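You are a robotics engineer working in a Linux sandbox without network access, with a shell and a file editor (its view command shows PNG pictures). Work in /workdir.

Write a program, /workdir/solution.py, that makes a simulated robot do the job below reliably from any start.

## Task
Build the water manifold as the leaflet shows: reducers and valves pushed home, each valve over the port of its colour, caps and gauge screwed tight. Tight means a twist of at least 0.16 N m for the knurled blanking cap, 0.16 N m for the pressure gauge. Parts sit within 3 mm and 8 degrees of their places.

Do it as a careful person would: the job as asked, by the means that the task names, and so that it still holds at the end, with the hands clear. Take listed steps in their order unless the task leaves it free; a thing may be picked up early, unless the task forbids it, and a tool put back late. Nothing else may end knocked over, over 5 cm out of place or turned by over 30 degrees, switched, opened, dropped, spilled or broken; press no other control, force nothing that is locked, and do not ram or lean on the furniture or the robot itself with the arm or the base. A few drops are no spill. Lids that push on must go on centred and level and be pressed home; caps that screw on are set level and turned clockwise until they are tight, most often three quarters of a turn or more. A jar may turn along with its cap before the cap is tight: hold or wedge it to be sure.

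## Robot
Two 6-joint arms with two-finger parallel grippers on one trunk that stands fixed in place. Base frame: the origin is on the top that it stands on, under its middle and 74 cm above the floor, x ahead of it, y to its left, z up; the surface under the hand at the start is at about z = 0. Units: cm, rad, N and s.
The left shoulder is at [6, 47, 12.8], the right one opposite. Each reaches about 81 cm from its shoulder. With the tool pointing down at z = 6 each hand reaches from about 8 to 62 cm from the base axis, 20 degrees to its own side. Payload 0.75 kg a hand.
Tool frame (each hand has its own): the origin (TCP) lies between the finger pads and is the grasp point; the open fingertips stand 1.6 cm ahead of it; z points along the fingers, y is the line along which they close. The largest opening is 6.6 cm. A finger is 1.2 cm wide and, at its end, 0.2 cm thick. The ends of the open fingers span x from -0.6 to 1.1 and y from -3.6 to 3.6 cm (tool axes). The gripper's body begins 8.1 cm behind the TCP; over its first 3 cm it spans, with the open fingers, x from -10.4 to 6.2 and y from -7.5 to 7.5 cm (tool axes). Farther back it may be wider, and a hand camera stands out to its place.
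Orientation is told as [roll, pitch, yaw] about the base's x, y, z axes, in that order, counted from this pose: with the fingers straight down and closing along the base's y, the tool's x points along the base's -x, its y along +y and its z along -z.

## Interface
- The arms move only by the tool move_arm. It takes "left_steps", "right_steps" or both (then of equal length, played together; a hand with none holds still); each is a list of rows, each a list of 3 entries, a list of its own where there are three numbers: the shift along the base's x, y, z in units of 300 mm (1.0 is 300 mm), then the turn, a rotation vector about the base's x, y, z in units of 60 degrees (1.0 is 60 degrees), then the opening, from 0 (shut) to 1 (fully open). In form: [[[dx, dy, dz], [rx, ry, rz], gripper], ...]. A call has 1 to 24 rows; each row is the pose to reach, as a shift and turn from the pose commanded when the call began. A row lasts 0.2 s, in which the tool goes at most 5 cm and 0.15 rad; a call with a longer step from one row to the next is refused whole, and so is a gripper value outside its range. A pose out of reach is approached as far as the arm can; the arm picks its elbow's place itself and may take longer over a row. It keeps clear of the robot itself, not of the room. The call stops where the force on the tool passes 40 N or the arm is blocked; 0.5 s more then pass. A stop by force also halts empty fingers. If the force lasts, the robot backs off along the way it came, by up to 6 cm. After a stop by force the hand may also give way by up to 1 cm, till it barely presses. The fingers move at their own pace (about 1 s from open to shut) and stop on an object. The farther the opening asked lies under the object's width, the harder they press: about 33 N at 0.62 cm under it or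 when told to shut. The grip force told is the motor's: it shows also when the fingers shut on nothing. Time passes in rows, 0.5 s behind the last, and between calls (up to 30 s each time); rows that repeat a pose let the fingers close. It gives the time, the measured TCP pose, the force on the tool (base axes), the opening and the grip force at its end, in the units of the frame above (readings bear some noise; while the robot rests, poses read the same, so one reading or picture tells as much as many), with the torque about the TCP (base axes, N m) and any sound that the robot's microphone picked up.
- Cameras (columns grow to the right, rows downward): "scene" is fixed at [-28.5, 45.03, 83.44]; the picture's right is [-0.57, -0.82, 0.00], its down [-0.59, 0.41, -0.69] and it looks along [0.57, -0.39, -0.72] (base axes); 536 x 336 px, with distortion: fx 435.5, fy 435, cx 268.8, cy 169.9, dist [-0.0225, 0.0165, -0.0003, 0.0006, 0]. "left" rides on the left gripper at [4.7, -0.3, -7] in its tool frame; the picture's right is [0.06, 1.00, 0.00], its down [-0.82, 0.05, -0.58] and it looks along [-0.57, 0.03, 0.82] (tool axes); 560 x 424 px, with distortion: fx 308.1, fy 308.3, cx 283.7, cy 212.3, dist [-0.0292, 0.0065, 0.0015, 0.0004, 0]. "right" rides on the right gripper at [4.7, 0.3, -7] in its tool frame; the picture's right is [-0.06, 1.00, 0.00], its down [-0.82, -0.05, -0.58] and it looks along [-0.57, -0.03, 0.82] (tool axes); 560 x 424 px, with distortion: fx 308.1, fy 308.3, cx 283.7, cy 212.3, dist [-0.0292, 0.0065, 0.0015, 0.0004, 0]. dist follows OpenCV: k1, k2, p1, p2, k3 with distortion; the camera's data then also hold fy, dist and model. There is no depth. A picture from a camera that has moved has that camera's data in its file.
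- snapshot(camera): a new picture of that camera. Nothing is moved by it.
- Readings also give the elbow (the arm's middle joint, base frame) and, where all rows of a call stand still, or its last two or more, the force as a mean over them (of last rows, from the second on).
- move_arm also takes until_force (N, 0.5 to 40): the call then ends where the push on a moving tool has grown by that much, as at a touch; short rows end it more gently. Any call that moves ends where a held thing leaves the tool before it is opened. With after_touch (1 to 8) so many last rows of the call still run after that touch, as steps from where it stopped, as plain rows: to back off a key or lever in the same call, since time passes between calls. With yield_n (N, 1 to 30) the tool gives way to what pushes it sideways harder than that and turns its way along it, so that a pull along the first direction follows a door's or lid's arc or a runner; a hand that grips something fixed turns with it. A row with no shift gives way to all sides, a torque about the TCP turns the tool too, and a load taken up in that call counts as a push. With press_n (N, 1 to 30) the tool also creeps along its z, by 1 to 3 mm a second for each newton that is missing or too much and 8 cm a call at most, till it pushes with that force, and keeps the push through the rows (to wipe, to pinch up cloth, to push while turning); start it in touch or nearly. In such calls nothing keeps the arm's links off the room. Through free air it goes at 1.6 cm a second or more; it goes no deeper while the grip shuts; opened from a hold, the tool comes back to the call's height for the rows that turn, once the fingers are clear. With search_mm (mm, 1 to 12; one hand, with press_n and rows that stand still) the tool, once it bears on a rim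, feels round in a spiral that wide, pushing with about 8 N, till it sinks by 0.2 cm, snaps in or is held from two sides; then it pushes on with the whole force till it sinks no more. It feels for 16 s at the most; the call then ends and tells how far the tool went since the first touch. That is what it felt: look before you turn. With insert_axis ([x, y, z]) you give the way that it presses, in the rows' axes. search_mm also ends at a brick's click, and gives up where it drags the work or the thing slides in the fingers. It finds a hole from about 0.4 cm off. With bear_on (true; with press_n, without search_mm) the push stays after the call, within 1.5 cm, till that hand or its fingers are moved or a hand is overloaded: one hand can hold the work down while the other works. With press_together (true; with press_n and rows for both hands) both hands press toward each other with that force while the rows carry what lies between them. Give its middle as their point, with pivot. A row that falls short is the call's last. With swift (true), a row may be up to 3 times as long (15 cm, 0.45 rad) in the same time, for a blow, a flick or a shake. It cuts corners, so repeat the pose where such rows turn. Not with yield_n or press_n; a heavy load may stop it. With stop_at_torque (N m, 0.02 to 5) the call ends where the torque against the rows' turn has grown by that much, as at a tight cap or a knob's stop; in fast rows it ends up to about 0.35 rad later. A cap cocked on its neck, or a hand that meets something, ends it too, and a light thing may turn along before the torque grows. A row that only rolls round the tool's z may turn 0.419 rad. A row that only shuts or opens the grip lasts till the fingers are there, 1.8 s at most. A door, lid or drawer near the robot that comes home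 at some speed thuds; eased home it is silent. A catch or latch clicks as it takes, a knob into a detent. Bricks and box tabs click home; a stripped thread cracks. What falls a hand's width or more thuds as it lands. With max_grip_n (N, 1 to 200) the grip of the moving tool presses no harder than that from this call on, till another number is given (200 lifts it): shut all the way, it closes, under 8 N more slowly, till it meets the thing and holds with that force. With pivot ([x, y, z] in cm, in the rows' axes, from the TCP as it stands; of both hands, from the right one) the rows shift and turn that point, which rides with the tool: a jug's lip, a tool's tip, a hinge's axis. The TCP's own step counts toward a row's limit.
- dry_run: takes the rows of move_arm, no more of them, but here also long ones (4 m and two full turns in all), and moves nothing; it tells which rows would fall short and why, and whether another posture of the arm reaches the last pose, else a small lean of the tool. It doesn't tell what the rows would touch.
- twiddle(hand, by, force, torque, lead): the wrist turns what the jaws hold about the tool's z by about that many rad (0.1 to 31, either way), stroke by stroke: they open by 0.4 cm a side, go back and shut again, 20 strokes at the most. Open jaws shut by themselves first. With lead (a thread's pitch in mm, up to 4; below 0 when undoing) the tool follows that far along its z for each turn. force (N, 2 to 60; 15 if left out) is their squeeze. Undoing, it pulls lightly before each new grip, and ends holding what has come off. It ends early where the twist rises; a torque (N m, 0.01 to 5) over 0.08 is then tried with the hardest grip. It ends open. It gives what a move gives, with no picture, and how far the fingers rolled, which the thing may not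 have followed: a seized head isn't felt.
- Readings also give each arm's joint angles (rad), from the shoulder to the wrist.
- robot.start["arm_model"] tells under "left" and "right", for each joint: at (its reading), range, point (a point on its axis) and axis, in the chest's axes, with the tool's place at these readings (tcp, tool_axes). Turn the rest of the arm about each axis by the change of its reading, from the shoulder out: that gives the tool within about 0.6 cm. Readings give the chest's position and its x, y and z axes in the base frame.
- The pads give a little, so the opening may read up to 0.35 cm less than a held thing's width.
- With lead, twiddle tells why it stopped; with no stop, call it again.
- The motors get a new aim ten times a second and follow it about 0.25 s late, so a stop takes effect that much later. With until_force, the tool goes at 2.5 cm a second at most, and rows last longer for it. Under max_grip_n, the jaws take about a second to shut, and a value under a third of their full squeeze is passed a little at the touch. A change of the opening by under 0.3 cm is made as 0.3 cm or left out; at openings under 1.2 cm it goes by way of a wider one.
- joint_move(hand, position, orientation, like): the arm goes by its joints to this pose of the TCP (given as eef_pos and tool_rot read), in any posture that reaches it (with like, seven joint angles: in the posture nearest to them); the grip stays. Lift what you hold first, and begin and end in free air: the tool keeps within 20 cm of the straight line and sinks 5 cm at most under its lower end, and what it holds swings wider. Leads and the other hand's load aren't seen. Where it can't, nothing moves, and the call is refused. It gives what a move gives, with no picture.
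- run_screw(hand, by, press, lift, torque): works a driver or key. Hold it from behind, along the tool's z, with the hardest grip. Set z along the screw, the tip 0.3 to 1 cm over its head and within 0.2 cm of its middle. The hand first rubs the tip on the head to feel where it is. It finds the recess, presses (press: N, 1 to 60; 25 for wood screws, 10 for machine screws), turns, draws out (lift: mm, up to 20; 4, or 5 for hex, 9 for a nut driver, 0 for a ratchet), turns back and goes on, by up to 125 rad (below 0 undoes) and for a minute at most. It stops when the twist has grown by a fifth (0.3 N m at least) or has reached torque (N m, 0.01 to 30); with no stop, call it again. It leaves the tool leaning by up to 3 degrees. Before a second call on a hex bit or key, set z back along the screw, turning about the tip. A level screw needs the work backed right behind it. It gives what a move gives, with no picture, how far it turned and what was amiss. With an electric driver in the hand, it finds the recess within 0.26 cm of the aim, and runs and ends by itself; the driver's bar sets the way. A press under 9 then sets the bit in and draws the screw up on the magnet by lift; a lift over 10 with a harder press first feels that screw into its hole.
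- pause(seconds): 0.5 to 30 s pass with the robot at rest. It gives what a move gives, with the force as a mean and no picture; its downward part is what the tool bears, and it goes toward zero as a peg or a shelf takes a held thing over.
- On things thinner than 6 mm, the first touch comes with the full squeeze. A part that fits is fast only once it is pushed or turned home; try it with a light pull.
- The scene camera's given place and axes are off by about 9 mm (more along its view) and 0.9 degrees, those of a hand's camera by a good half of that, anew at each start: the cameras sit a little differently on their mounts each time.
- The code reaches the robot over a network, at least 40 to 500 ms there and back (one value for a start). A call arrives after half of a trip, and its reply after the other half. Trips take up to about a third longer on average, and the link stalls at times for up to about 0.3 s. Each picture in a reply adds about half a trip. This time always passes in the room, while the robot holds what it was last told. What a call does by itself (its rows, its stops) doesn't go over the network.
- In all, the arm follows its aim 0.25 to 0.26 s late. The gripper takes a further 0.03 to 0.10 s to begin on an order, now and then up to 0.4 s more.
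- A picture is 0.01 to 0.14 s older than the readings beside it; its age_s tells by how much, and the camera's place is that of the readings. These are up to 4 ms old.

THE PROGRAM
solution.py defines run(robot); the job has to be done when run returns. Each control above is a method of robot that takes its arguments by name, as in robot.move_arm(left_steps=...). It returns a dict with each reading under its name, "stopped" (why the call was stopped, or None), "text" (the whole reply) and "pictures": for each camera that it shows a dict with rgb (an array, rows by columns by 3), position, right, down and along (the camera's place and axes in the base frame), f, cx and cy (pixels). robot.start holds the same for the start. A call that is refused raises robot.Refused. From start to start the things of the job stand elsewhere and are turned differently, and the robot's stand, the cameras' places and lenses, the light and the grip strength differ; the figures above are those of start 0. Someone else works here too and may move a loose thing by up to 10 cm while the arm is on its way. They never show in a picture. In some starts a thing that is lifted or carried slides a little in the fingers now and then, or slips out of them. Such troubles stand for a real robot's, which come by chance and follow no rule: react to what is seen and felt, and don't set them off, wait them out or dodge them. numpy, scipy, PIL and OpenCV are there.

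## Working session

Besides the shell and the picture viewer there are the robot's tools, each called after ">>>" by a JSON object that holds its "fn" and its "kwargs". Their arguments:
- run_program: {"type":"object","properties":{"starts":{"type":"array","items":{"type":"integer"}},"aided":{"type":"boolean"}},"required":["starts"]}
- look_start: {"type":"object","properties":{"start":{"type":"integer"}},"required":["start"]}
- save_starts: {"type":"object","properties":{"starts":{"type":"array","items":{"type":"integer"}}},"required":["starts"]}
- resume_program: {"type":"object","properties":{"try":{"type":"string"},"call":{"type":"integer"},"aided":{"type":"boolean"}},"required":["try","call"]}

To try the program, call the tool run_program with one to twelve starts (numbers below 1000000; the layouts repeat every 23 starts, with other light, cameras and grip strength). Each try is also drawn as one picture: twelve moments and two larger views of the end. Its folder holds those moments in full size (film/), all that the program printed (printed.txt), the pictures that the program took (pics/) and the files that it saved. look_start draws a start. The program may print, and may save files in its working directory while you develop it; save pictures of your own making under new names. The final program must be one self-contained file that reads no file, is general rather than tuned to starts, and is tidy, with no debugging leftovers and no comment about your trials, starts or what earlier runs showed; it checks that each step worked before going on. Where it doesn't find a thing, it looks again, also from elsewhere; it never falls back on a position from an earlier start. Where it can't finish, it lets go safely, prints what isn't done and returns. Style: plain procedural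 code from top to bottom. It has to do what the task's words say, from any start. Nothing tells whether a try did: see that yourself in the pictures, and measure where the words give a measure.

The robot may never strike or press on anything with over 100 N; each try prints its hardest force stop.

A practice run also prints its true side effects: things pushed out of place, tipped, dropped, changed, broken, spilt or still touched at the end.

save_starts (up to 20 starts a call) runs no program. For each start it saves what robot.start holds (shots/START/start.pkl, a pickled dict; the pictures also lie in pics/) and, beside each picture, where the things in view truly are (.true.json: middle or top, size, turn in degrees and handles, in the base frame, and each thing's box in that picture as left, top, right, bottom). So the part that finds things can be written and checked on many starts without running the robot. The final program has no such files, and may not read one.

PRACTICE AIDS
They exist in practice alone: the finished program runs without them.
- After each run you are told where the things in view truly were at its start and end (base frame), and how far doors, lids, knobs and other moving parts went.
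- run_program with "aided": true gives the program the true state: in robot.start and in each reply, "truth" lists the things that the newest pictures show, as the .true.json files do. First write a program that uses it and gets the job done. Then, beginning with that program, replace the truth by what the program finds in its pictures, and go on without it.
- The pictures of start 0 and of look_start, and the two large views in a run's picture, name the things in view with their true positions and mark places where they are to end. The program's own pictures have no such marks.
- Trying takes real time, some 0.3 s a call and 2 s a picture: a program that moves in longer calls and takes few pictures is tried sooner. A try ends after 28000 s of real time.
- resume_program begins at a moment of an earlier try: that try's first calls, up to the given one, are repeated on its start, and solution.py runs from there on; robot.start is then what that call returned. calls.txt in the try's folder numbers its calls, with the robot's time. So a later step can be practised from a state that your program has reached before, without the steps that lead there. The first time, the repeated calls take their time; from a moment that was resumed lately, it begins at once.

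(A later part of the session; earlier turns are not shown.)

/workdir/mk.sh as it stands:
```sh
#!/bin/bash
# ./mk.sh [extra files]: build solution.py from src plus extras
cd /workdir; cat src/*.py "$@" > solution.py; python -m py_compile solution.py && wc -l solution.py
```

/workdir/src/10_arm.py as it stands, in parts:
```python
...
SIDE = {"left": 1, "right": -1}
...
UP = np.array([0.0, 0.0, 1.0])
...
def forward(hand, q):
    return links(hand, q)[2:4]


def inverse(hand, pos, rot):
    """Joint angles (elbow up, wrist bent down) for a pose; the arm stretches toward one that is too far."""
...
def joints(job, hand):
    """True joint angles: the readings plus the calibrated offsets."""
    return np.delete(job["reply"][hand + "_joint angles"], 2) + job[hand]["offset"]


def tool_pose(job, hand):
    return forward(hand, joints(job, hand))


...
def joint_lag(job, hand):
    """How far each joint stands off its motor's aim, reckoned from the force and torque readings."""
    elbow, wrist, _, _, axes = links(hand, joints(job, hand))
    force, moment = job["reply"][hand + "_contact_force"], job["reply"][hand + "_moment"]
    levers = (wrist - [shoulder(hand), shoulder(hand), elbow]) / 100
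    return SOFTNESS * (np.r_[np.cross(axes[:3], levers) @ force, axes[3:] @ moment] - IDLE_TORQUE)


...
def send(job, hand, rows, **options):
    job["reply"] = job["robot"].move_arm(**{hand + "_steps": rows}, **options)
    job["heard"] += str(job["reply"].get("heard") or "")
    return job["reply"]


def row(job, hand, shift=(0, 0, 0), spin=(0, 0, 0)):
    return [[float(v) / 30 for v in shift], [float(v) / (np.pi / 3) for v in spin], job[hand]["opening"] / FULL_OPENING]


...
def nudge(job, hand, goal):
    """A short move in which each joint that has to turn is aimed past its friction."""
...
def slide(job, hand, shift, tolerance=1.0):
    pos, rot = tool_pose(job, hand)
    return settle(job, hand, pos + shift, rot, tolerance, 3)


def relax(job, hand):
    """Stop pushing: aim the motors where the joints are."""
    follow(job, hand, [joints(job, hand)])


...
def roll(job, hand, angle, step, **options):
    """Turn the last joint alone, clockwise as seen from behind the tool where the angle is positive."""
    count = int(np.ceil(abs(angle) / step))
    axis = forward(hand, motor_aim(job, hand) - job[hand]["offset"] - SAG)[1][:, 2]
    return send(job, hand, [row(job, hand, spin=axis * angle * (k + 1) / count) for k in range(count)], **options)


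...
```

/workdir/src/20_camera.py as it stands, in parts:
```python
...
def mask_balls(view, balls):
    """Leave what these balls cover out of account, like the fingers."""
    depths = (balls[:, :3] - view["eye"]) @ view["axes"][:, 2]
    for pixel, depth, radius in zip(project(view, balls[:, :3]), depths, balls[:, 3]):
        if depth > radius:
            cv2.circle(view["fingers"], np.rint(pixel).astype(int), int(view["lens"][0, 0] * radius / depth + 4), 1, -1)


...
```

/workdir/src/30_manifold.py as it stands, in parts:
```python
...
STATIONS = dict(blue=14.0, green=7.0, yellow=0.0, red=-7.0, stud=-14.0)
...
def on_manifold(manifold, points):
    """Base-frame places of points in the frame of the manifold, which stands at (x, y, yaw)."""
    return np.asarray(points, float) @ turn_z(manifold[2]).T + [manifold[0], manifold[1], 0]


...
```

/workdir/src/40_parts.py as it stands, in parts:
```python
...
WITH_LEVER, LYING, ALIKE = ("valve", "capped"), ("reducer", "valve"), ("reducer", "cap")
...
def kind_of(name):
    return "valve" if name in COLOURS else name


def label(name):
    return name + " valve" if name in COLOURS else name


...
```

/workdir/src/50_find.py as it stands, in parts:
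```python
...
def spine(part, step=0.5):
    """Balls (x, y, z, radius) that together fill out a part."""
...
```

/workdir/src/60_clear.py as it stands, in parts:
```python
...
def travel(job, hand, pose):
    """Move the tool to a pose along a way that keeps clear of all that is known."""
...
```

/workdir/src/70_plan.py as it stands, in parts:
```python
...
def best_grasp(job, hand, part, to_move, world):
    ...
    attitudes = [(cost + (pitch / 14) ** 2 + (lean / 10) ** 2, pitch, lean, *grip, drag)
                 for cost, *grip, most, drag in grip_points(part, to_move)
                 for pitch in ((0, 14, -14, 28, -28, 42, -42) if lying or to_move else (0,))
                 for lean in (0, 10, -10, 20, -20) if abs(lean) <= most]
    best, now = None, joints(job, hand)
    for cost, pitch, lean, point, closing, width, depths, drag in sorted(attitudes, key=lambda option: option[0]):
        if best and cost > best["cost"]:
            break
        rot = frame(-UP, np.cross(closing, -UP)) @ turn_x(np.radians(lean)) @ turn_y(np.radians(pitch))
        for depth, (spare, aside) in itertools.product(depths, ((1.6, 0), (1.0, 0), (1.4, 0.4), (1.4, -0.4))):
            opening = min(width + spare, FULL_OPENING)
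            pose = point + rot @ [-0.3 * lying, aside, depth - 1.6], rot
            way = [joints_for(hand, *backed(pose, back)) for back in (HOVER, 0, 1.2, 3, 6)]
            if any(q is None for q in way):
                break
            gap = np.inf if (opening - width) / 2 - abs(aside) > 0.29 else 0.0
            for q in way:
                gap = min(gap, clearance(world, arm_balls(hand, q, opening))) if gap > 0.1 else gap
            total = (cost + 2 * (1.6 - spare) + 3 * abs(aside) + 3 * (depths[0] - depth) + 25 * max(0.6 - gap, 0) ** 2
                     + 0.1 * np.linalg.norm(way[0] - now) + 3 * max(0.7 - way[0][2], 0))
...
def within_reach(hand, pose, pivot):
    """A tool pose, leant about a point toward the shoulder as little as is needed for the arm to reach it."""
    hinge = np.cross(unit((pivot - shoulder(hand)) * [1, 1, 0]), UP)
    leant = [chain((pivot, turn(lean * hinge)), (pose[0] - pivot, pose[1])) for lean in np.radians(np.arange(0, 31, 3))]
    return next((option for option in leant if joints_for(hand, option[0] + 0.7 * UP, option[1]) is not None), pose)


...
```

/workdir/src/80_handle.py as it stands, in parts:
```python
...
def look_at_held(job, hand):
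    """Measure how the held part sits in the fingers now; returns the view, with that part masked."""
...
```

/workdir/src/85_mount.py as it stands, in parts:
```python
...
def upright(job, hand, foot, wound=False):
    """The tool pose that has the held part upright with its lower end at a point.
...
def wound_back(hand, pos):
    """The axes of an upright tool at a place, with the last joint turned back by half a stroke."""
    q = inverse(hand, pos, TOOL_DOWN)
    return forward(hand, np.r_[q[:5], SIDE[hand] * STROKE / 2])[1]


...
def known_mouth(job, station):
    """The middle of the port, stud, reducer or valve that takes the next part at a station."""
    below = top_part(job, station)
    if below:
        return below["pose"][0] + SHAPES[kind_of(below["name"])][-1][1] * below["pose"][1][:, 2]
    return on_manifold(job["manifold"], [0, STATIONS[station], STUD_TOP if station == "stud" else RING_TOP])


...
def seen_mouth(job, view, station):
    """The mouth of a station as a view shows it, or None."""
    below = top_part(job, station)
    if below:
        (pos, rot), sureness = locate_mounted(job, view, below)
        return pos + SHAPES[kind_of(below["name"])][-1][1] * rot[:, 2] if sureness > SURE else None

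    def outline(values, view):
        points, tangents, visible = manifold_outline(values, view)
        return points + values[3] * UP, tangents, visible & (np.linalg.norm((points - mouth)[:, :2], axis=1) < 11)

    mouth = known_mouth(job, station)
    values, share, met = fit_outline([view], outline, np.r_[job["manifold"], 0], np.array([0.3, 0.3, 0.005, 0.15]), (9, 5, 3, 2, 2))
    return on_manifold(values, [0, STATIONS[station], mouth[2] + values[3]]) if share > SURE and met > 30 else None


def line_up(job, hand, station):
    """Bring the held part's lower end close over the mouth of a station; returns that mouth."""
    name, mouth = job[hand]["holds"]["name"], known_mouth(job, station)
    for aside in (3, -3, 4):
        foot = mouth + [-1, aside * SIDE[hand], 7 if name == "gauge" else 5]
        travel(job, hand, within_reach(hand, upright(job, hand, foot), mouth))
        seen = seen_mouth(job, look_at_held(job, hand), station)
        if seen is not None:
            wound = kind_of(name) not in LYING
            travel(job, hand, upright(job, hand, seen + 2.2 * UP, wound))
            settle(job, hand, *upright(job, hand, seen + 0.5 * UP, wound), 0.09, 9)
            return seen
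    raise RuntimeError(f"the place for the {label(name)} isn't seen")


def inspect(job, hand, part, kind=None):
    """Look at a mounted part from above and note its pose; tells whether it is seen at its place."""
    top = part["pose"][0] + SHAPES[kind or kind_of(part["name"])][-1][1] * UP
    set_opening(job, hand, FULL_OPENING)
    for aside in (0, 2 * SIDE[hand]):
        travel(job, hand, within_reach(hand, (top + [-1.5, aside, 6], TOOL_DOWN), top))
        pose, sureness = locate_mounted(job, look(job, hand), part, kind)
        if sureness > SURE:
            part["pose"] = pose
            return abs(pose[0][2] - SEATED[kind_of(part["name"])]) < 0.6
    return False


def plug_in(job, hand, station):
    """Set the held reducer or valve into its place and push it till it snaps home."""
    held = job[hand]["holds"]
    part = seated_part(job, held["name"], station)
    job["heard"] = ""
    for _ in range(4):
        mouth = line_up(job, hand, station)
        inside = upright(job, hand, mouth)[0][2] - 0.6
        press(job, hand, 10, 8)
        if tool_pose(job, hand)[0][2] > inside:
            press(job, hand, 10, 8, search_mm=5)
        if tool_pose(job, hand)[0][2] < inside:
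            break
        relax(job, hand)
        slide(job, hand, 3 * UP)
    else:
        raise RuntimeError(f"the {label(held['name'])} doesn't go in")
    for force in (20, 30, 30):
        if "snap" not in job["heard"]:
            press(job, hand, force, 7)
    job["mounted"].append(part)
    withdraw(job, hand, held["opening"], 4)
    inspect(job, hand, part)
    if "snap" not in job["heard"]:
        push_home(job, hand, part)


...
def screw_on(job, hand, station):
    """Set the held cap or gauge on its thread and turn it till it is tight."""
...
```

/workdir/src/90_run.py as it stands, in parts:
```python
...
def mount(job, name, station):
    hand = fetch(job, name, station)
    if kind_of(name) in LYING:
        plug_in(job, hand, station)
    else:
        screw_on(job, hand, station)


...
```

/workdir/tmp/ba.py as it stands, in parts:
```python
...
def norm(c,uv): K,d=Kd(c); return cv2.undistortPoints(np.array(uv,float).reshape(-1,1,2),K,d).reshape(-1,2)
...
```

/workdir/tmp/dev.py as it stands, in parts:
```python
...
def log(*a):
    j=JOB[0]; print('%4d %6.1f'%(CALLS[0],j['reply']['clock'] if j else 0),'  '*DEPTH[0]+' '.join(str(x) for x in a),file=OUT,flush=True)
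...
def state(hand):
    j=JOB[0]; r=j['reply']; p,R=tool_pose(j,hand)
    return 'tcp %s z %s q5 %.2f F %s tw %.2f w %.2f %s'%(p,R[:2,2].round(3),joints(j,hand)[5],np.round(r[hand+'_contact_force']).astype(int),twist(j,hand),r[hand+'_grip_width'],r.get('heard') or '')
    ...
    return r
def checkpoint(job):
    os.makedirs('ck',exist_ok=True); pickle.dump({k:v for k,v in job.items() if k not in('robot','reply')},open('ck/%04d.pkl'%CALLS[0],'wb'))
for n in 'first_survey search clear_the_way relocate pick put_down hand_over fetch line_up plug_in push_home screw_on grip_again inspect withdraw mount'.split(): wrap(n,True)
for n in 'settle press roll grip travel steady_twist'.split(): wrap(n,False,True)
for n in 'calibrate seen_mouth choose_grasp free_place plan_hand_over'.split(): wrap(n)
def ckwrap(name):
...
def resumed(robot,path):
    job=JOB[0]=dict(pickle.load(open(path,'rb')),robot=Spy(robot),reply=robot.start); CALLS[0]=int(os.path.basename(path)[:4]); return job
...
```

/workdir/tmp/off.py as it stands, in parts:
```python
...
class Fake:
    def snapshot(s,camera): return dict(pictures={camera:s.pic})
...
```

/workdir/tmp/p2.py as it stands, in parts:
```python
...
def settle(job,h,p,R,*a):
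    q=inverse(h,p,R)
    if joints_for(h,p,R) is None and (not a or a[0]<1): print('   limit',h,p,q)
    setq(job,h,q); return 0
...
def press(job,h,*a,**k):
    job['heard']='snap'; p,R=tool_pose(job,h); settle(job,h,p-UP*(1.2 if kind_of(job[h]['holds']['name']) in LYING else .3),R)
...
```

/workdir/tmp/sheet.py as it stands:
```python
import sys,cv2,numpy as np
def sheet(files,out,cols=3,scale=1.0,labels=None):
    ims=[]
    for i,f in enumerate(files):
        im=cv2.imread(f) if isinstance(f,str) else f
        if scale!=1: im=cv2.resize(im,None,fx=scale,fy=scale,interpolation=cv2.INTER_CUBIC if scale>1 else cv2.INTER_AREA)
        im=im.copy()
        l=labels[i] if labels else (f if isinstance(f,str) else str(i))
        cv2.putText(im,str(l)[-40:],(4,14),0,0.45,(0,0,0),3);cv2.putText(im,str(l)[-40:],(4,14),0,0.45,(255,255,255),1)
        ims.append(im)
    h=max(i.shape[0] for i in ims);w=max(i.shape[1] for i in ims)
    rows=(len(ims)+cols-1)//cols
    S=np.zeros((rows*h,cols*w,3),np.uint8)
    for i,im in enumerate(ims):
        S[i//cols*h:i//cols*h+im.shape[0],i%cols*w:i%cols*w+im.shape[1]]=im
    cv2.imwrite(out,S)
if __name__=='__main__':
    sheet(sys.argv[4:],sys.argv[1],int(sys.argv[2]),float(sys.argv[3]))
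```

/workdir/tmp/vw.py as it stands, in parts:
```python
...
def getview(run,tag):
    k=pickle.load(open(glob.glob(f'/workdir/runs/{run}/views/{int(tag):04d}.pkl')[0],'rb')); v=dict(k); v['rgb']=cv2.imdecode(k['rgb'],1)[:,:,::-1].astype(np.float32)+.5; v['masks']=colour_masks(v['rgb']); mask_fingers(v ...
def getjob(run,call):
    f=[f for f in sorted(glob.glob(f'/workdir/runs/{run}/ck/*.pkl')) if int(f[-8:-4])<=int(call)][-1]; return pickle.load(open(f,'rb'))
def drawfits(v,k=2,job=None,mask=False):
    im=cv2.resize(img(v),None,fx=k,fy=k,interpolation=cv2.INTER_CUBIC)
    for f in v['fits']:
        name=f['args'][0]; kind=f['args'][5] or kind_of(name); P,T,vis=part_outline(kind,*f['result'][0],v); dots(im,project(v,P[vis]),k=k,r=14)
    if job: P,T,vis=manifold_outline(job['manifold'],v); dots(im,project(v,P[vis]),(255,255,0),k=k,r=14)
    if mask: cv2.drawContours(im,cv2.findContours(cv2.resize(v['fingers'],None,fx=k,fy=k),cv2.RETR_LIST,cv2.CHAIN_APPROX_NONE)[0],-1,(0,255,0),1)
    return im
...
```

View /workdir/tmp/a.png

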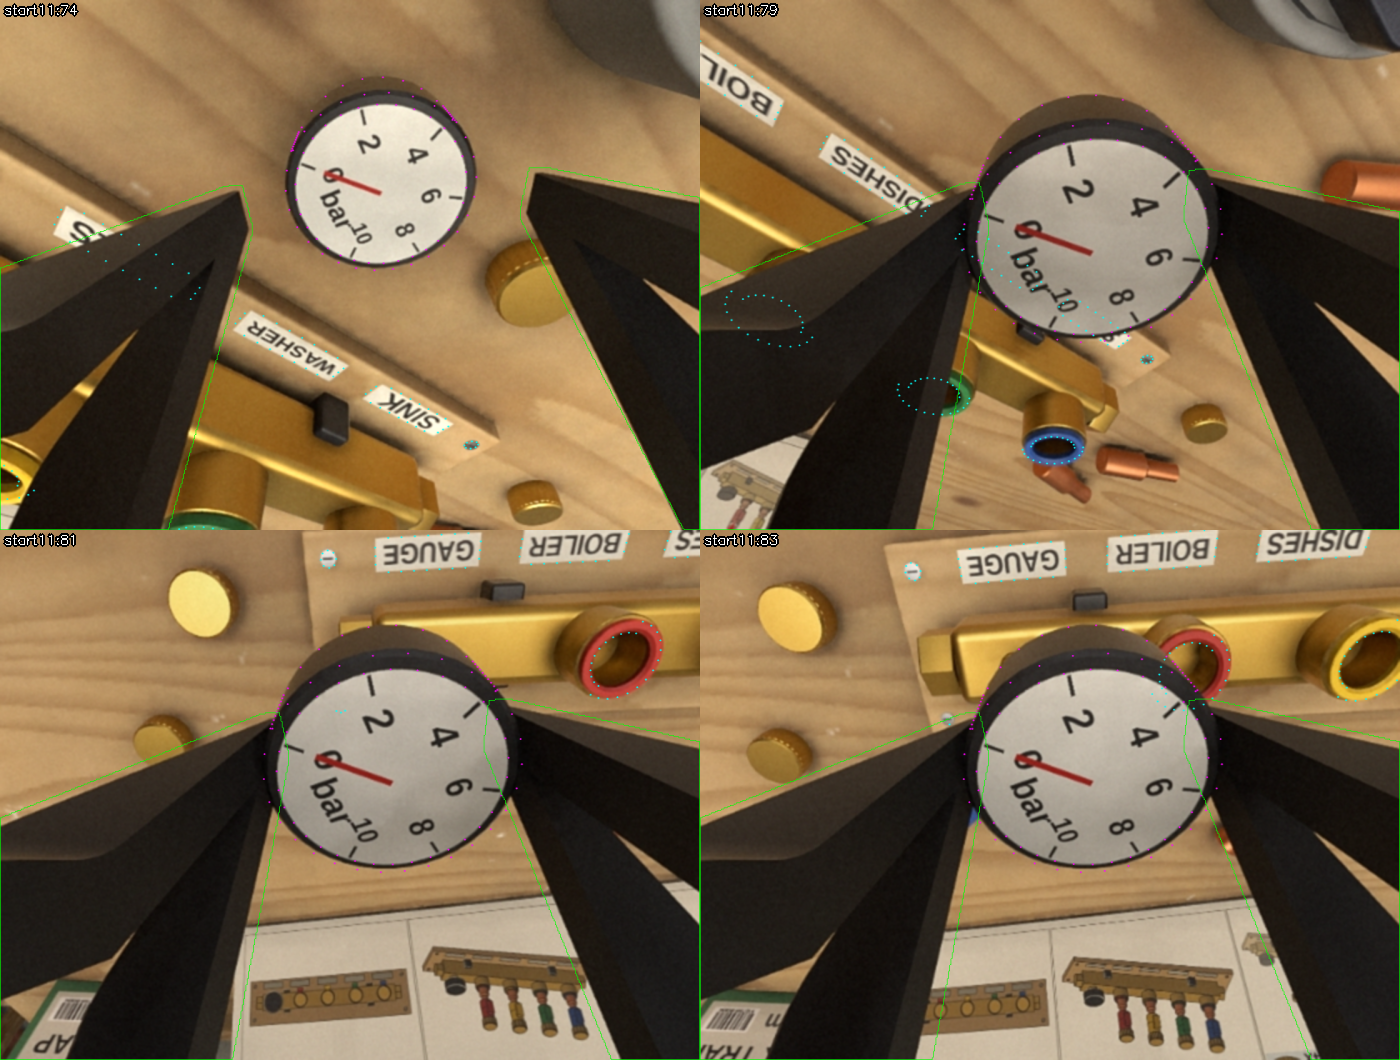

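```bash
cd /workdir; cat > tmp/x.py <<'E'
def tr(job,h,name,tag=''):
    s=job['robot'].snapshot(camera=h); p=tool_pose(job,h)[0]
    T=sorted([t for t in s['truth'] if name in t['name']],key=lambda t:np.linalg.norm(np.array(t['centre'])-p))
    log(tag,state(h),'M',job['reply'][h+'_moment'],'truth',[(t['centre'],t['yaw'],t['tilt']) for t in T[:1]]); return T[0] if T else None
E
cat > tmp/e.py <<'E'
def run(robot):
    job=resumed(robot,'/workdir/runs/023_start11/ck/0079.pkl'); h='right'
    tr(job,h,'gauge','start')
    for k in range(6):
        send(job,h,[row(job,h)]*2,press_n=5); tr(job,h,'gauge','press'); log(np.degrees(joints(job,h)),np.degrees(joint_lag(job,h)))
    log(job['reply']['text'])
E
./mk.sh tmp/dev.py tmp/x.py tmp/e.py; sed -n 84,92p runs/023_start11/calls.txt
```

```text
1600 solution.py
84 223.1 s move_arm
85 226.4 s move_arm
86 227.8 s move_arm
87 228.9 s move_arm
88 231.2 s move_arm
89 239.2 s move_arm
90 240.3 s move_arm
91 241.4 s move_arm
92 242.7 s move_arm
```

>>> {"fn": "resume_program", "kwargs": {"try": "023_start11", "call": 87, "aided": true}}

```text
start 11: the program ran to its end; ended at 238 s after 13 calls; force stops 0; side effects: manifold gauge is still touched; picture: runs/024_start11/film.png
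truly, at the start (base frame, cm): copper reducer middle [35.4, -4.2, 1.1], turned 135.0 degrees; blue valve middle [31.3, -24.2, 1.2], turned -140.0 degrees; knurled blanking cap middle [21.6, 22.7, 0.8], turned 161.0 degrees; copper reducer middle [3.0, 13.1, 1.1], turned 127.0 degrees; green valve middle [7.7, -10.7, 1.2], turned 165.0 degrees; knurled blanking cap middle [10.7, 6.3, 0.8], turned 122.0 degrees; copper reducer middle [35.1, 20.1, 1.1], turned 74.0 degrees; yellow valve middle [38.5, -44.4, 1.2], turned 42.0 degrees; knurled blanking cap middle [28.7, -36.3, 0.8], turned -26.0 degrees; copper reducer middle [29.0, 23.4, 1.1], turned 111.0 degrees; red valve middle [3.6, -22.3, 1.2], turned -57.0 degrees; pressure gauge middle [11.0, -1.8, 1.6], turned 64.0 degrees; leaflet middle [55.8, -14.4, 13.3], turned -84.0 degrees
truly, at the end (base frame, cm): copper reducer middle [35.4, -4.2, 1.1], turned 135.0 degrees; blue valve middle [31.3, -24.2, 1.2], turned -140.0 degrees; knurled blanking cap middle [21.6, 22.7, 0.8], turned 161.0 degrees; copper reducer middle [3.0, 13.1, 1.1], turned 127.0 degrees; green valve middle [7.7, -10.7, 1.2], turned 165.0 degrees; knurled blanking cap middle [10.7, 6.3, 0.8], turned 122.0 degrees; copper reducer middle [35.1, 20.1, 1.1], turned 74.0 degrees; yellow valve middle [38.5, -44.4, 1.2], turned 42.0 degrees; knurled blanking cap middle [28.7, -36.3, 0.8], turned -26.0 degrees; copper reducer middle [29.0, 23.4, 1.1], turned 111.0 degrees; red valve middle [3.6, -22.3, 1.2], turned -57.0 degrees; knurled blanking cap middle [20.8, -31.5, 0.8], turned -70.0 degrees; pressure gauge middle [23.5, -19.7, 7.8], turned -126.0 degrees; leaflet middle [55.8, -14.4, 13.3], turned -84.0 degrees
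```

```bash
cd /workdir; cat $(ls -d runs/* | tail -1)/out.txt | cut -c1-220
```

```text
  80  228.9 start tcp [ 22.58 -19.87   9.64] z [0. 0.] q5 -2.74 F [ 2  3 -6] tw -0.06 w 4.86  M [-0.12, 0.14, -0.06] truth [([23.1, -20.1, 8.2], -126.0, 1)]
  82  230.4 press tcp [ 22.68 -19.7    9.64] z [0.01 0.01] q5 -2.74 F [ 1  5 -1] tw -0.08 w 4.86  M [-0.21, 0.23, -0.08] truth [([23.2, -19.9, 8.3], -126.0, 1)]
  82  230.4 [  58.68   -2.03  118.51   -0.19   62.8  -157.07] [ 0.13  0.19 -0.11  0.17  0.15  0.24]
  84  231.8 press tcp [ 22.79 -19.51   9.62] z [0.02 0.02] q5 -2.74 F [2 4 3] tw -0.08 w 4.86  M [-0.18, 0.23, -0.08] truth [([23.3, -19.7, 8.2], -126.0, 2)]
  84  231.8 [  58.68   -2.09  118.62   -0.19   62.   -157.07] [ 0.03 -0.25 -0.44  0.19  0.14  0.25]
  86  233.3 press tcp [ 22.91 -19.49   9.41] z [0.02 0.03] q5 -2.74 F [1 0 4] tw -0.07 w 4.86  M [-0.16, 0.17, -0.07] truth [([23.4, -19.7, 8.0], -126.0, 2)]
  86  233.3 [  58.56   -2.03  119.02   -0.25   61.08 -157.07] [-0.08 -0.62 -0.36  0.13  0.11  0.21]
  88  234.8 press tcp [ 22.9  -19.49   9.27] z [0.02 0.03] q5 -2.74 F [ 0  1 14] tw -0.11 w 4.86  M [-0.41, 0.45, -0.11] truth [([23.4, -19.7, 7.8], -126.0, 2)]
  88  234.8 [  58.56   -1.92  119.19   -0.25   60.79 -157.07] [ 0.03 -1.56 -1.08  0.3   0.29  0.34]
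  90  236.3 press tcp [ 22.92 -19.46   9.27] z [0.02 0.03] q5 -2.74 F [0 0 4] tw -0.01 w 4.86  M [0.14, 0.03, -0.01] truth [([23.4, -19.7, 7.8], -126.0, 2)]
  90  236.3 [  58.56   -1.92  119.19   -0.25   60.68 -157.07] [-0.03 -0.59 -0.3   0.14 -0.05  0.04]
  92  237.8 press tcp [ 22.95 -19.47   9.27] z [0.02 0.03] q5 -2.74 F [ 0 -1 16] tw -0.10 w 4.86  M [-0.44, 0.42, -0.1] truth [([23.5, -19.7, 7.8], -126.0, 2)]
  92  237.8 [  58.51   -1.92  119.19   -0.25   60.68 -157.07] [-0.05 -1.83 -1.18  0.24  0.3   0.31]
  92  237.8 clock: 237.8
left_eef_pos: [23.04, 37.91, 27.95]
left_tool_rot: [0.004, -0.035, 0.042]
left_contact_force: [0.7, 1.2, 0.7]
left_mean force: [0.28, -0.29, 0.01]
left_moment: [-0.02, 0.0, -0.01]
left_grip_width: 6.6
left_grip_force: 0.0
left_joint angles: [0.511, -0.548, 0.0, 1.904, -0.021, 1.759, 0.548]
left_elbow: [-3.21, 52.19, 41.49]
right_eef_pos: [23.54, -19.27, 9.14]
right_tool_rot: [0.039, 0.075, -2.47]
right_contact_force: [0.2, -0.6, 16.0]
right_mean force: [-0.78, -0.25, 11.26]
right_moment: [-0.44, 0.42, -0.1]
right_grip_width: 4.86
right_grip_force: 33.1
right_joint angles: [1.044, -0.028, 0.0, 2.08, -0.073, 1.033, -2.733]
right_elbow: [8.61, -42.59, 43.01]
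right joints allow a turn about the tool's z of: [5.76, -0.175]
chest position: [-0.0, -0.01, 12.79]
chest axes: [[1.0, 0.0, 0.0001], [0.0, 1.0, -0.0001], [-0.0001, 0.0001, 1.0]]
```

```bash
cd /workdir; cat > tmp/e.py <<'E'
def run(robot):
    job=resumed(robot,'/workdir/runs/023_start11/ck/0079.pkl'); h='right'
    p,R=tool_pose(job,h); p=p+8*UP
    def sh(tag): log(tag,state(h),np.degrees(joints(job,h)),np.degrees(joint_lag(job,h)))
    for tag,n,kw in (('2 rows',2,{}),('10 rows',10,{}),('axis',10,dict(insert_axis=[0,0,-1])),('search',6,dict(search_mm=4))):
        _s=settle(job,h,p+UP,R,.3); settle(job,h,p,R,.1); sh('before')
        try: press(job,h,3,n,**kw)
        except robot.Refused as e: log(e)
        sh(tag); send(job,h,[row(job,h)]*2); sh('still')
    log(job['reply']['text'][-400:])
    settle(job,h,p,R,.1); sh('before')
    r=robot.dry_run(right_steps=[row(job,h,[60,0,0])]); log(r['text'])
    r=robot.dry_run(right_steps=[row(job,h)]); log(r['text'])
    r=robot.pause(seconds=1); log(r['text'][-700:])
E
./mk.sh tmp/dev.py tmp/x.py tmp/e.py
```

```text
1608 solution.py
```

>>> {"fn": "resume_program", "kwargs": {"try": "023_start11", "call": 87}}

```text
start 11: the program ran to its end; ended at 278 s after 27 calls; force stops 0; side effects: manifold gauge is still touched; picture: runs/025_start11/film.png
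truly, at the start (base frame, cm): copper reducer middle [35.4, -4.2, 1.1], turned 135.0 degrees; blue valve middle [31.3, -24.2, 1.2], turned -140.0 degrees; knurled blanking cap middle [21.6, 22.7, 0.8], turned 161.0 degrees; copper reducer middle [3.0, 13.1, 1.1], turned 127.0 degrees; green valve middle [7.7, -10.7, 1.2], turned 165.0 degrees; knurled blanking cap middle [10.7, 6.3, 0.8], turned 122.0 degrees; copper reducer middle [35.1, 20.1, 1.1], turned 74.0 degrees; yellow valve middle [38.5, -44.4, 1.2], turned 42.0 degrees; knurled blanking cap middle [28.7, -36.3, 0.8], turned -26.0 degrees; copper reducer middle [29.0, 23.4, 1.1], turned 111.0 degrees; red valve middle [3.6, -22.3, 1.2], turned -57.0 degrees; pressure gauge middle [11.0, -1.8, 1.6], turned 64.0 degrees; leaflet middle [55.8, -14.4, 13.3], turned -84.0 degrees
truly, at the end (base frame, cm): copper reducer middle [35.4, -4.2, 1.1], turned 135.0 degrees; blue valve middle [31.3, -24.2, 1.2], turned -140.0 degrees; knurled blanking cap middle [21.6, 22.7, 0.8], turned 161.0 degrees; copper reducer middle [3.0, 13.1, 1.1], turned 127.0 degrees; green valve middle [7.7, -10.7, 1.2], turned 165.0 degrees; knurled blanking cap middle [10.7, 6.3, 0.8], turned 122.0 degrees; copper reducer middle [35.1, 20.1, 1.1], turned 74.0 degrees; yellow valve middle [38.5, -44.4, 1.2], turned 42.0 degrees; knurled blanking cap middle [28.7, -36.3, 0.8], turned -26.0 degrees; copper reducer middle [29.0, 23.4, 1.1], turned 111.0 degrees; red valve middle [3.6, -22.3, 1.2], turned -57.0 degrees; pressure gauge middle [23.2, -20.1, 16.1], turned -126.0 degrees; leaflet middle [55.8, -14.4, 13.3], turned -84.0 degrees
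```

```bash
cd /workdir; cat $(ls -d runs/* | tail -1)/out.txt | grep -v "settle\|press r" | cut -c1-400
```

```text
  82  234.1 before tcp [ 22.64 -19.91  17.7 ] z [0.01 0.01] q5 -2.74 F [ 6 10  2] tw 0.03 w 4.86  [  58.56   -7.3   108.13   -0.19   78.5  -157.07] [ 0.03  0.54 -0.41 -0.17  0.15 -0.1 ]
  83  235.2 2 rows tcp [ 22.56 -19.96  17.49] z [0.01 0.01] q5 -2.74 F [ 6 11  2] tw -0.01 w 4.86  [  58.56   -7.3   108.54   -0.07   78.21 -157.07] [ 0.06  0.57 -0.38 -0.14  0.14  0.03]
  84  236.3 still tcp [ 22.58 -19.92  17.49] z [0.01 0.01] q5 -2.74 F [6 9 2] tw -0.04 w 4.86  [  58.56   -7.3   108.54   -0.07   78.1  -157.07] [-0.03  0.47 -0.33 -0.16  0.12  0.12]
  86  239.0 before tcp [ 22.56 -19.86  17.52] z [ 0.01 -0.01] q5 -2.74 F [0 0 4] tw -0.03 w 4.86  [  58.97   -6.62  107.73   -0.59   79.18 -156.96] [-0.01 -0.56 -0.37  0.06  0.15  0.08]
  87  241.8 10 rows tcp [ 22.54 -19.9   16.33] z [ 0.01 -0.01] q5 -2.74 F [0 1 4] tw 0.00 w 4.86  [  58.97   -6.22  109.62   -0.59   76.89 -156.9 ] [ 0.05 -0.61 -0.39  0.03  0.14 -0.01]
  88  242.9 still tcp [ 22.56 -19.86  16.33] z [ 0.01 -0.01] q5 -2.74 F [0 0 4] tw -0.01 w 4.86  [  58.97   -6.22  109.62   -0.59   76.78 -156.9 ] [-0.   -0.68 -0.39  0.06  0.15  0.02]
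  90  245.7 before tcp [ 22.54 -19.87  17.6 ] z [0. 0.] q5 -2.74 F [1 3 4] tw 0.02 w 4.86  [  58.68   -7.02  108.02   -0.07   78.78 -156.96] [ 0.02 -0.4  -0.43 -0.16  0.16 -0.06]
  91  248.4 axis tcp [ 22.48 -19.97  16.51] z [0.01 0.01] q5 -2.74 F [0 1 3] tw 0.01 w 4.86  [  58.68   -6.9   110.03   -0.07   76.49 -156.96] [ 0.   -0.45 -0.32 -0.2   0.12 -0.03]
  92  249.6 still tcp [ 22.48 -19.96  16.44] z [0. 0.] q5 -2.74 F [0 0 5] tw -0.02 w 4.86  [  58.68   -6.79  110.03   -0.07   76.49 -156.96] [ 0.02 -0.64 -0.42 -0.11  0.15  0.06]
  95  253.8 before tcp [ 22.55 -19.84  17.59] z [ 0. -0.] q5 -2.74 F [ 5  8 -1] tw 0.03 w 4.86  [  58.79   -6.79  107.79   -0.25   79.01 -156.96] [-0.02  0.62 -0.14 -0.18  0.02 -0.09]
  96  266.5 search tcp [ 22.98 -19.76  11.06] z [0.01 0.02] q5 -2.73 F [0 0 4] tw -0.06 w 4.86  [  58.11   -3.41  117.13   -0.07   64.92 -156.67] [-0.02 -0.53 -0.33  0.13  0.15  0.18]
  97  267.6 still tcp [ 22.97 -19.78  11.  ] z [0.01 0.02] q5 -2.73 F [0 1 4] tw -0.06 w 4.86  [  58.11   -3.41  117.24   -0.07   64.8  -156.67] [ 0.08 -0.56 -0.33  0.17  0.13  0.19]
  97  267.6 [-0.5, 0.7, 3.8]
right_mean force: [-0.2, 0.75, 4.4]
right_moment: [-0.17, 0.22, -0.06]
right_grip_width: 4.86
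right_grip_force: 32.6
right_joint angles: [1.037, -0.054, 0.0, 2.046, -0.07, 1.105, -2.726]
right_elbow: [8.2, -43.3, 43.1]
right joints allow a turn about the tool's z of: [5.76, -0.349]
chest position: [-0.0, -0.01, 12.79]
chest axes: [[1.0, 0.0, 0.0], [0.0, 1.0, 0.0], [0.0, 0.0, 1.0]]
 103  275.6 before tcp [ 22.62 -19.84  17.5 ] z [-0.  0.] q5 -2.75 F [-1 -2  1] tw 0.00 w 4.86  [  58.51   -6.73  107.91    0.04   78.78 -157.3 ] [ 0.02 -0.46 -0.08  0.06 -0.11 -0.  ]
 103  275.6 right hand would fall short: row 1 (row 1: joint 6 at its end (1 is at the shoulder); short by 44.1 cm and 0.017 rad; no clear posture reaches the last pose from here)
 103  275.6 every row is in reach
 103  275.6 .042]
left_contact_force: [-0.1, 1.3, -0.1]
left_mean force: [-0.07, 0.03, 0.37]
left_moment: [-0.01, -0.01, -0.03]
left_grip_width: 6.6
left_grip_force: 0.1
left_joint angles: [0.511, -0.548, 0.0, 1.904, -0.021, 1.759, 0.548]
left_elbow: [-3.21, 52.19, 41.49]
right_eef_pos: [23.4, -19.68, 17.35]
right_tool_rot: [0.052, 0.044, -2.487]
right_contact_force: [-0.6, -1.6, 1.7]
right_mean force: [-0.88, -1.77, 0.95]
right_moment: [0.15, -0.08, 0.01]
right_grip_width: 4.86
right_grip_force: 32.5
right_joint angles: [1.044, -0.112, 0.0, 1.883, -0.068, 1.349, -2.737]
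right_elbow: [7.29, -44.79, 43.3]
chest position: [-0.0, -0.01, 12.79]
chest axes: [[1.0, 0.0, 0.0], [0.0, 1.0, 0.0], [0.0, 0.0, 1.0]]
```

```bash
cd /workdir; cat > tmp/e.py <<'E'
def run(robot):
    job=resumed(robot,'/workdir/runs/023_start11/ck/0079.pkl'); h='right'
    p,R=tool_pose(job,h); p=np.array([22.57,-19.87,9.63]); R=wound_back(h,p)
    def sh(tag): log(tag,state(h),np.degrees(joints(job,h)),np.degrees(joint_lag(job,h)))
    settle(job,h,p+2*UP,R,.1); sh('before'); roll(job,h,5.5,.23); sh('rolled'); roll(job,h,-5.5,.4); sh('back')
    for off in ([0,0],[.15,0],[0,-.15],[-.25,0],[.2,.2]):
        q=p+np.r_[off,0]; settle(job,h,q+UP,R,.5); settle(job,h,q,R,.09); tr(job,h,'gauge','over %s'%off)
        nudge(job,h,inverse(h,q-1.1*UP,R)); tr(job,h,'gauge','nudged')
        if tool_pose(job,h)[0][2]>8.85:
            press(job,h,8,6,search_mm=4); tr(job,h,'gauge','searched'); log({k:v for k,v in job['reply'].items() if not k.startswith(('left','right','chest')) and k not in('text','pictures','truth')})
        else: press(job,h,6,4); tr(job,h,'gauge','pressed')
        relax(job,h); slide(job,h,1.5*UP)
E
./mk.sh tmp/dev.py tmp/x.py tmp/e.py
```

```text
1606 solution.py
```

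>>> {"fn": "resume_program", "kwargs": {"try": "023_start11", "call": 87, "aided": true}}

```text
start 11: the program ran to its end; ended at 309 s after 56 calls; force stops 0; side effects: manifold gauge is still touched; picture: runs/026_start11/film.png
truly, at the start (base frame, cm): copper reducer middle [35.4, -4.2, 1.1], turned 135.0 degrees; blue valve middle [31.3, -24.2, 1.2], turned -140.0 degrees; knurled blanking cap middle [21.6, 22.7, 0.8], turned 161.0 degrees; copper reducer middle [3.0, 13.1, 1.1], turned 127.0 degrees; green valve middle [7.7, -10.7, 1.2], turned 165.0 degrees; knurled blanking cap middle [10.7, 6.3, 0.8], turned 122.0 degrees; copper reducer middle [35.1, 20.1, 1.1], turned 74.0 degrees; yellow valve middle [38.5, -44.4, 1.2], turned 42.0 degrees; knurled blanking cap middle [28.7, -36.3, 0.8], turned -26.0 degrees; copper reducer middle [29.0, 23.4, 1.1], turned 111.0 degrees; red valve middle [3.6, -22.3, 1.2], turned -57.0 degrees; pressure gauge middle [11.0, -1.8, 1.6], turned 64.0 degrees; leaflet middle [55.8, -14.4, 13.3], turned -84.0 degrees
truly, at the end (base frame, cm): copper reducer middle [35.4, -4.2, 1.1], turned 135.0 degrees; blue valve middle [31.3, -24.2, 1.2], turned -140.0 degrees; knurled blanking cap middle [21.6, 22.7, 0.8], turned 161.0 degrees; copper reducer middle [3.0, 13.1, 1.1], turned 127.0 degrees; green valve middle [7.7, -10.7, 1.2], turned 165.0 degrees; knurled blanking cap middle [10.7, 6.3, 0.8], turned 122.0 degrees; copper reducer middle [35.1, 20.1, 1.1], turned 74.0 degrees; yellow valve middle [38.5, -44.4, 1.2], turned 42.0 degrees; knurled blanking cap middle [28.7, -36.3, 0.8], turned -26.0 degrees; copper reducer middle [29.0, 23.4, 1.1], turned 111.0 degrees; red valve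 middle [3.6, -22.3, 1.2], turned -57.0 degrees; knurled blanking cap middle [20.8, -31.5, 0.8], turned -70.0 degrees; pressure gauge middle [23.0, -20.0, 7.1], turned -126.0 degrees; leaflet middle [55.8, -14.4, 13.3], turned -84.0 degrees
```

```bash
cd /workdir; cat $(ls -d runs/* | tail -1)/out.txt | grep -v "settle\|press r\|roll r" | cut -c1-300
```

```text
  80  230.4 before tcp [ 22.59 -19.91  11.64] z [-0. -0.] q5 -2.76 F [ 0  2 -8] tw 0.03 w 4.86  [  58.39   -3.52  116.04    0.21   67.61 -157.99] [ 0.11  0.68  0.5  -0.14 -0.15 -0.09]
  81  235.9 rolled tcp [ 22.75 -19.83  11.85] z [0.   0.01] q5 2.74 F [ 3  3 -5] tw 0.02 w 4.86  [ 58.16  -3.81 115.93   0.33  67.38 156.91] [-0.09  0.54  0.18  0.1  -0.14 -0.06]
  82  239.4 back tcp [ 22.8  -19.82  11.86] z [0.   0.01] q5 -2.75 F [ 3  4 -3] tw -0.02 w 4.86  [  58.16   -3.81  115.93    0.21   67.27 -157.36] [-0.07  0.41  0.01  0.15  0.03  0.06]
  85  241.9 over [0, 0] tcp [ 22.5  -19.88   9.59] z [-0.01 -0.  ] q5 -2.75 F [2 1 5] tw -0.04 w 4.86  M [-0.19, 0.21, -0.04] truth [([23.0, -20.1, 8.1], -126.0, 1)]
  87  243.6 nudged tcp [ 22.47 -19.79   8.56] z [ 0.01 -0.  ] q5 -2.73 F [0 2 8] tw -0.09 w 4.86  M [-0.48, 0.19, -0.09] truth [([23.0, -20.0, 7.1], -126.0, 0)]
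  89  245.5 pressed tcp [ 22.49 -19.75   8.56] z [ 0.01 -0.  ] q5 -2.73 F [ 0  1 10] tw -0.12 w 4.86  M [-0.41, 0.16, -0.12] truth [([23.0, -20.0, 7.1], -126.0, 0)]
  98  255.5 over [0.15, 0] tcp [ 22.78 -19.84   9.42] z [-0. -0.] q5 -2.76 F [-2 -3  1] tw -0.04 w 4.86  M [0.02, 0.09, -0.04] truth [([23.3, -20.1, 8.0], -125.0, 1)]
 100  257.0 nudged tcp [ 22.82 -19.84   9.18] z [0.01 0.01] q5 -2.75 F [ 0 -4 20] tw -0.04 w 4.86  M [-0.23, 0.47, -0.04] truth [([23.3, -20.0, 7.8], -126.0, 1)]
 101  257.0    reply: stopped in row 6 (right hand): it sank and bears again, or is held from two sides; the commanded pose is now the measured one None
 102  263.1 searched tcp [ 22.51 -19.83   8.55] z [0.02 0.01] q5 -2.73 F [0 0 3] tw -0.01 w 4.86  M [-0.06, 0.25, -0.01] truth [([23.0, -20.0, 7.1], -126.0, 0)]
 102  263.1 {'stopped': 'stopped in row 6 (right hand): it sank and bears again, or is held from two sides; the commanded pose is now the measured one', 'clock': 263.1, 'the right tool went since the first touch': [-0.36, 0.02, -0.64], 'stopped in row 6 (right hand)': 'it sank and bears again, or is
 111  273.1 over [0, -0.15] tcp [ 22.5  -19.94   9.69] z [-0.    0.01] q5 -2.75 F [ 1  2 -7] tw 0.01 w 4.86  M [-0.32, 0.07, 0.01] truth [([23.0, -20.1, 8.3], -126.0, 1)]
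 113  274.7 nudged tcp [ 22.47 -19.85   8.53] z [0.   0.01] q5 -2.75 F [0 4 9] tw -0.08 w 4.86  M [-0.07, 0.24, -0.08] truth [([23.0, -20.0, 7.1], -125.0, 0)]
 115  276.6 pressed tcp [ 22.42 -19.82   8.53] z [0.   0.01] q5 -2.75 F [ 0  5 10] tw -0.07 w 4.86  M [-0.15, 0.31, -0.07] truth [([23.0, -20.0, 7.1], -125.0, 0)]
 119  280.7 over [-0.25, 0] tcp [ 22.31 -19.94   9.63] z [-0.01 -0.01] q5 -2.75 F [0 1 4] tw -0.06 w 4.86  M [-0.25, 0.11, -0.06] truth [([22.8, -20.2, 8.2], -126.0, 1)]
 121  282.4 nudged tcp [ 22.46 -19.79   8.58] z [0.01 0.01] q5 -2.74 F [2 4 9] tw -0.03 w 4.86  M [-0.15, 0.46, -0.03] truth [([23.0, -20.0, 7.1], -126.0, 0)]
 123  284.2 pressed tcp [ 22.47 -19.77   8.58] z [0.01 0.01] q5 -2.74 F [2 3 9] tw -0.11 w 4.86  M [-0.09, 0.33, -0.11] truth [([23.0, -20.0, 7.1], -126.0, 0)]
 130  291.8 over [0.2, 0.2] tcp [ 22.82 -19.67   9.59] z [-0.    0.01] q5 -2.76 F [ 4  8 -1] tw -0.00 w 4.86  M [-0.29, 0.02, 0.0] truth [([23.3, -19.9, 8.2], -126.0, 1)]
 132  293.7 nudged tcp [ 23.03 -19.6    9.14] z [0.01 0.01] q5 -2.76 F [-2 -4 21] tw -0.00 w 4.86  M [-0.33, 0.35, 0.0] truth [([23.5, -19.9, 7.7], -126.0, 6)]
 133  293.7    reply: stopped in row 6 (right hand): it sank and bears again, or is held from two sides; the commanded pose is now the measured one None
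 134  307.4 searched tcp [ 22.56 -19.79   8.46] z [-0.01  0.01] q5 -2.79 F [1 2 4] tw -0.05 w 4.86  M [-0.31, 0.02, -0.05] truth [([23.0, -20.0, 7.1], -126.0, 0)]
 134  307.4 {'stopped': 'stopped in row 6 (right hand): it sank and bears again, or is held from two sides; the commanded pose is now the measured one', 'clock': 307.4, 'the right tool went since the first touch': [-0.46, -0.14, -0.62], 'stopped in row 6 (right hand)': 'it sank and bears again, or i
```

```bash
cd /workdir; python - <<'E'
p='src/70_plan.py'; s=open(p).read()
s=s.replace("""np.radians(pitch))
        for depth""","""np.radians(pitch))
        if lying and not to_move and rot[:, 2] @ part["pose"][1][:, 2] < -0.1:
            continue  # the hand would lean over the end that the other hand is to take
        for depth""")
open(p,'w').write(s)
p='src/85_mount.py'; s=open(p).read()
a=s.index("def line_up"); b=s.index("def inspect")
s=s[:a]+'''def sight_mouth(job, hand, station):
    """Look past the held part at the mouth of a station; returns where that is."""
    name, mouth = job[hand]["holds"]["name"], known_mouth(job, station)
    for aside in (3, -3, 4):
        foot = mouth + [-1, aside * SIDE[hand], 7 if name == "gauge" else 5]
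        travel(job, hand, within_reach(hand, upright(job, hand, foot), mouth))
        seen = seen_mouth(job, look_at_held(job, hand), station)
        if seen is not None:
            return seen
    raise RuntimeError(f"the place for the {label(name)} isn't seen")


def enter(job, hand, station):
    """Lower the held part into or over the mouth of a station, feeling for it if need be; returns that mouth."""
    name = job[hand]["holds"]["name"]
    for _ in range(4):
        mouth = sight_mouth(job, hand, station)
        touch, rot = upright(job, hand, mouth, kind_of(name) not in LYING)
        travel(job, hand, (touch + 2.2 * UP, rot))
        settle(job, hand, touch + 0.5 * UP, rot, 0.1, 8)
        nudge(job, hand, inverse(hand, touch - 0.6 * UP, rot))
        if tool_pose(job, hand)[0][2] > touch[2] - 0.33:
            press(job, hand, 8, 6, search_mm=4)
        sunk = touch - tool_pose(job, hand)[0]
        if sunk[2] > 0.33 and np.linalg.norm(sunk[:2]) < 0.6:
            return mouth
        relax(job, hand)
        slide(job, hand, 3 * UP)
    raise RuntimeError(f"the {label(name)} doesn't go onto its place")


'''+s[b:]
a=s.index("    for _ in range(4):\n        mouth = line_up"); b=s.index("    for force in (20, 30, 30)")
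s=s[:a]+"    enter(job, hand, station)\n"+s[b:]
s=s.replace("for force in (20, 30, 30):\n        if \"snap\" not in job[\"heard\"]:\n            press(job, hand, force, 7)","for force in (15, 25, 30):\n        if \"snap\" not in job[\"heard\"]:\n            press(job, hand, force, 9)")
s=s.replace("mouth = line_up(job, hand, station)\n    press(job, hand, 6, 8)","mouth = enter(job, hand, station)\n    press(job, hand, 5, 5)")
open(p,'w').write(s)
p='tmp/dev.py'; s=open(p).read()
s=s.replace("line_up","enter").replace("'settle press roll grip travel steady_twist'","'settle press roll grip steady_twist'")
s=s.replace("def checkpoint(job):","""_nudge=nudge
def nudge(job,hand,goal):
    _nudge(job,hand,goal)
    if _insp.stack()[1].function!='settle': log('nudge',forward(hand,goal)[0],state(hand))
_fit=fit_outline
def fit_outline(*a,**k):
    r=_fit(*a,**k)
    if _insp.stack()[1].function=='seen_mouth': log('mouth fit',r[0]-a[2],'%.2f'%r[1],r[2])
    return r
def checkpoint(job):""")
open(p,'w').write(s)
E
cat > tmp/p4.py <<'E'
from vw import *
import off
run='023_start11'; job=getjob(run,81); ims=[]
_f=off.fit_outline
def f(*a,**k):
    r=_f(*a,**k); print(r[0]-a[2],r[1:]); return r
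off.fit_outline=f
for t in (81,83):
    v=getview(run,t); mask_balls(v,spine(dict(name='gauge',pose=v['fits'][0]['result'][0]))); print(seen_mouth(job,v,'stud')); ims.append(drawfits(v,2,job,True))
sheet(ims,'a.png',2,.6)
E
cd tmp; python p4.py
```

```text
[-0.3  -0.18 -0.   -0.26] (np.float64(0.5263157894736842), 30)
None
[-0.03  0.01  0.    0.04] (np.float64(0.9482758620689655), 55)
[ 22.69 -19.77   6.24]
```

```bash
cd /workdir; python - <<'E'
p='src/85_mount.py'; s=open(p).read()
a=s.index("    mouth = known_mouth(job, station)\n    values, share"); b=s.index("def sight_mouth")
s=s[:a]+'''    mouth, start = known_mouth(job, station), np.r_[job["manifold"], 0]
    fits = [fit_outline([view], outline, start, np.array([0.3, 0.3, 0.005, 0.15]), (4, 3, 2, 2), start + [x, y, 0, 0])
            for x in (0, 0.25, -0.25) for y in (0, 0.25, -0.25)]
    values, share, met = max(fits, key=lambda fit: fit[2])
    return on_manifold(values, [0, STATIONS[station], mouth[2] + values[3]]) if share > 0.55 and met > 30 else None


'''+s[b:]
s=s.replace("axis=1) < 11)","axis=1) < 13)")
open(p,'w').write(s)
p='tmp/dev.py'; s=open(p).read()
a=s.index("_fit=fit_outline"); b=s.index("def checkpoint")
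s=s[:a]+"""_seen=seen_mouth
def seen_mouth(job,view,station):
    r=_seen(job,view,station); log('mouth',station,r,None if r is None else r-known_mouth(job,station)); return r
"""+s[b:]
s=s.replace("calibrate seen_mouth","calibrate")
open(p,'w').write(s)
E
cd tmp; python p4.py | grep -v float; cd ..; cat > tmp/e.py <<'E'
def run(robot):
    job=resumed(robot,'/workdir/runs/023_start11/ck/0079.pkl'); h='right'
    try:
        screw_on(job,h,'stud'); tr(job,h,'gauge')
        for name,station in [('reducer','green'),('green','green'),('cap','green')]: mount(job,name,station)
    except Exception: log(traceback.format_exc())
E
./mk.sh tmp/dev.py tmp/x.py tmp/e.py
```

```text
[ 22.67 -19.78   6.27]
[ 22.69 -19.77   6.22]
1616 solution.py
```

>>> {"fn": "resume_program", "kwargs": {"try": "023_start11", "call": 79, "aided": true}}

```text
start 11: the program ran to its end; ended at 499 s after 138 calls; force stops 0; side effects: manifold valve2 is still touched; picture: runs/027_start11/film.png
truly, at the start (base frame, cm): copper reducer middle [35.4, -4.2, 1.1], turned 135.0 degrees; blue valve middle [31.3, -24.2, 1.2], turned -140.0 degrees; knurled blanking cap middle [21.6, 22.7, 0.8], turned 161.0 degrees; copper reducer middle [3.0, 13.1, 1.1], turned 127.0 degrees; green valve middle [7.7, -10.7, 1.2], turned 165.0 degrees; knurled blanking cap middle [10.7, 6.3, 0.8], turned 122.0 degrees; copper reducer middle [35.1, 20.1, 1.1], turned 74.0 degrees; yellow valve middle [38.5, -44.4, 1.2], turned 42.0 degrees; knurled blanking cap middle [28.7, -36.3, 0.8], turned -26.0 degrees; copper reducer middle [29.0, 23.4, 1.1], turned 111.0 degrees; red valve middle [3.6, -22.3, 1.2], turned -57.0 degrees; pressure gauge middle [11.0, -1.8, 1.6], turned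 64.0 degrees; leaflet middle [55.8, -14.4, 13.3], turned -84.0 degrees
truly, at the end (base frame, cm): copper reducer middle [35.4, -4.2, 1.1], turned 135.0 degrees; blue valve middle [31.3, -24.2, 1.2], turned -140.0 degrees; knurled blanking cap middle [21.6, 22.7, 0.8], turned 161.0 degrees; copper reducer middle [3.0, 13.1, 1.1], turned 127.0 degrees; green valve middle [21.3, 5.0, 21.4], turned -89.0 degrees; knurled blanking cap middle [10.7, 6.3, 0.8], turned 122.0 degrees; copper reducer middle [35.1, 20.1, 1.1], turned 74.0 degrees; yellow valve middle [38.5, -44.4, 1.2], turned 42.0 degrees; knurled blanking cap middle [28.7, -36.3, 0.8], turned -26.0 degrees; copper reducer middle [23.0, 1.0, 8.8], turned -78.0 degrees; red valve middle [3.6, -22.3, 1.2], turned -57.0 degrees; knurled blanking cap middle [20.8, -31.5, 0.8], turned -70.0 degrees; pressure gauge middle [23.0, -20.0, 6.6], turned -115.0 degrees; leaflet middle [55.8, -14.4, 13.3], turned -84.0 degrees
```

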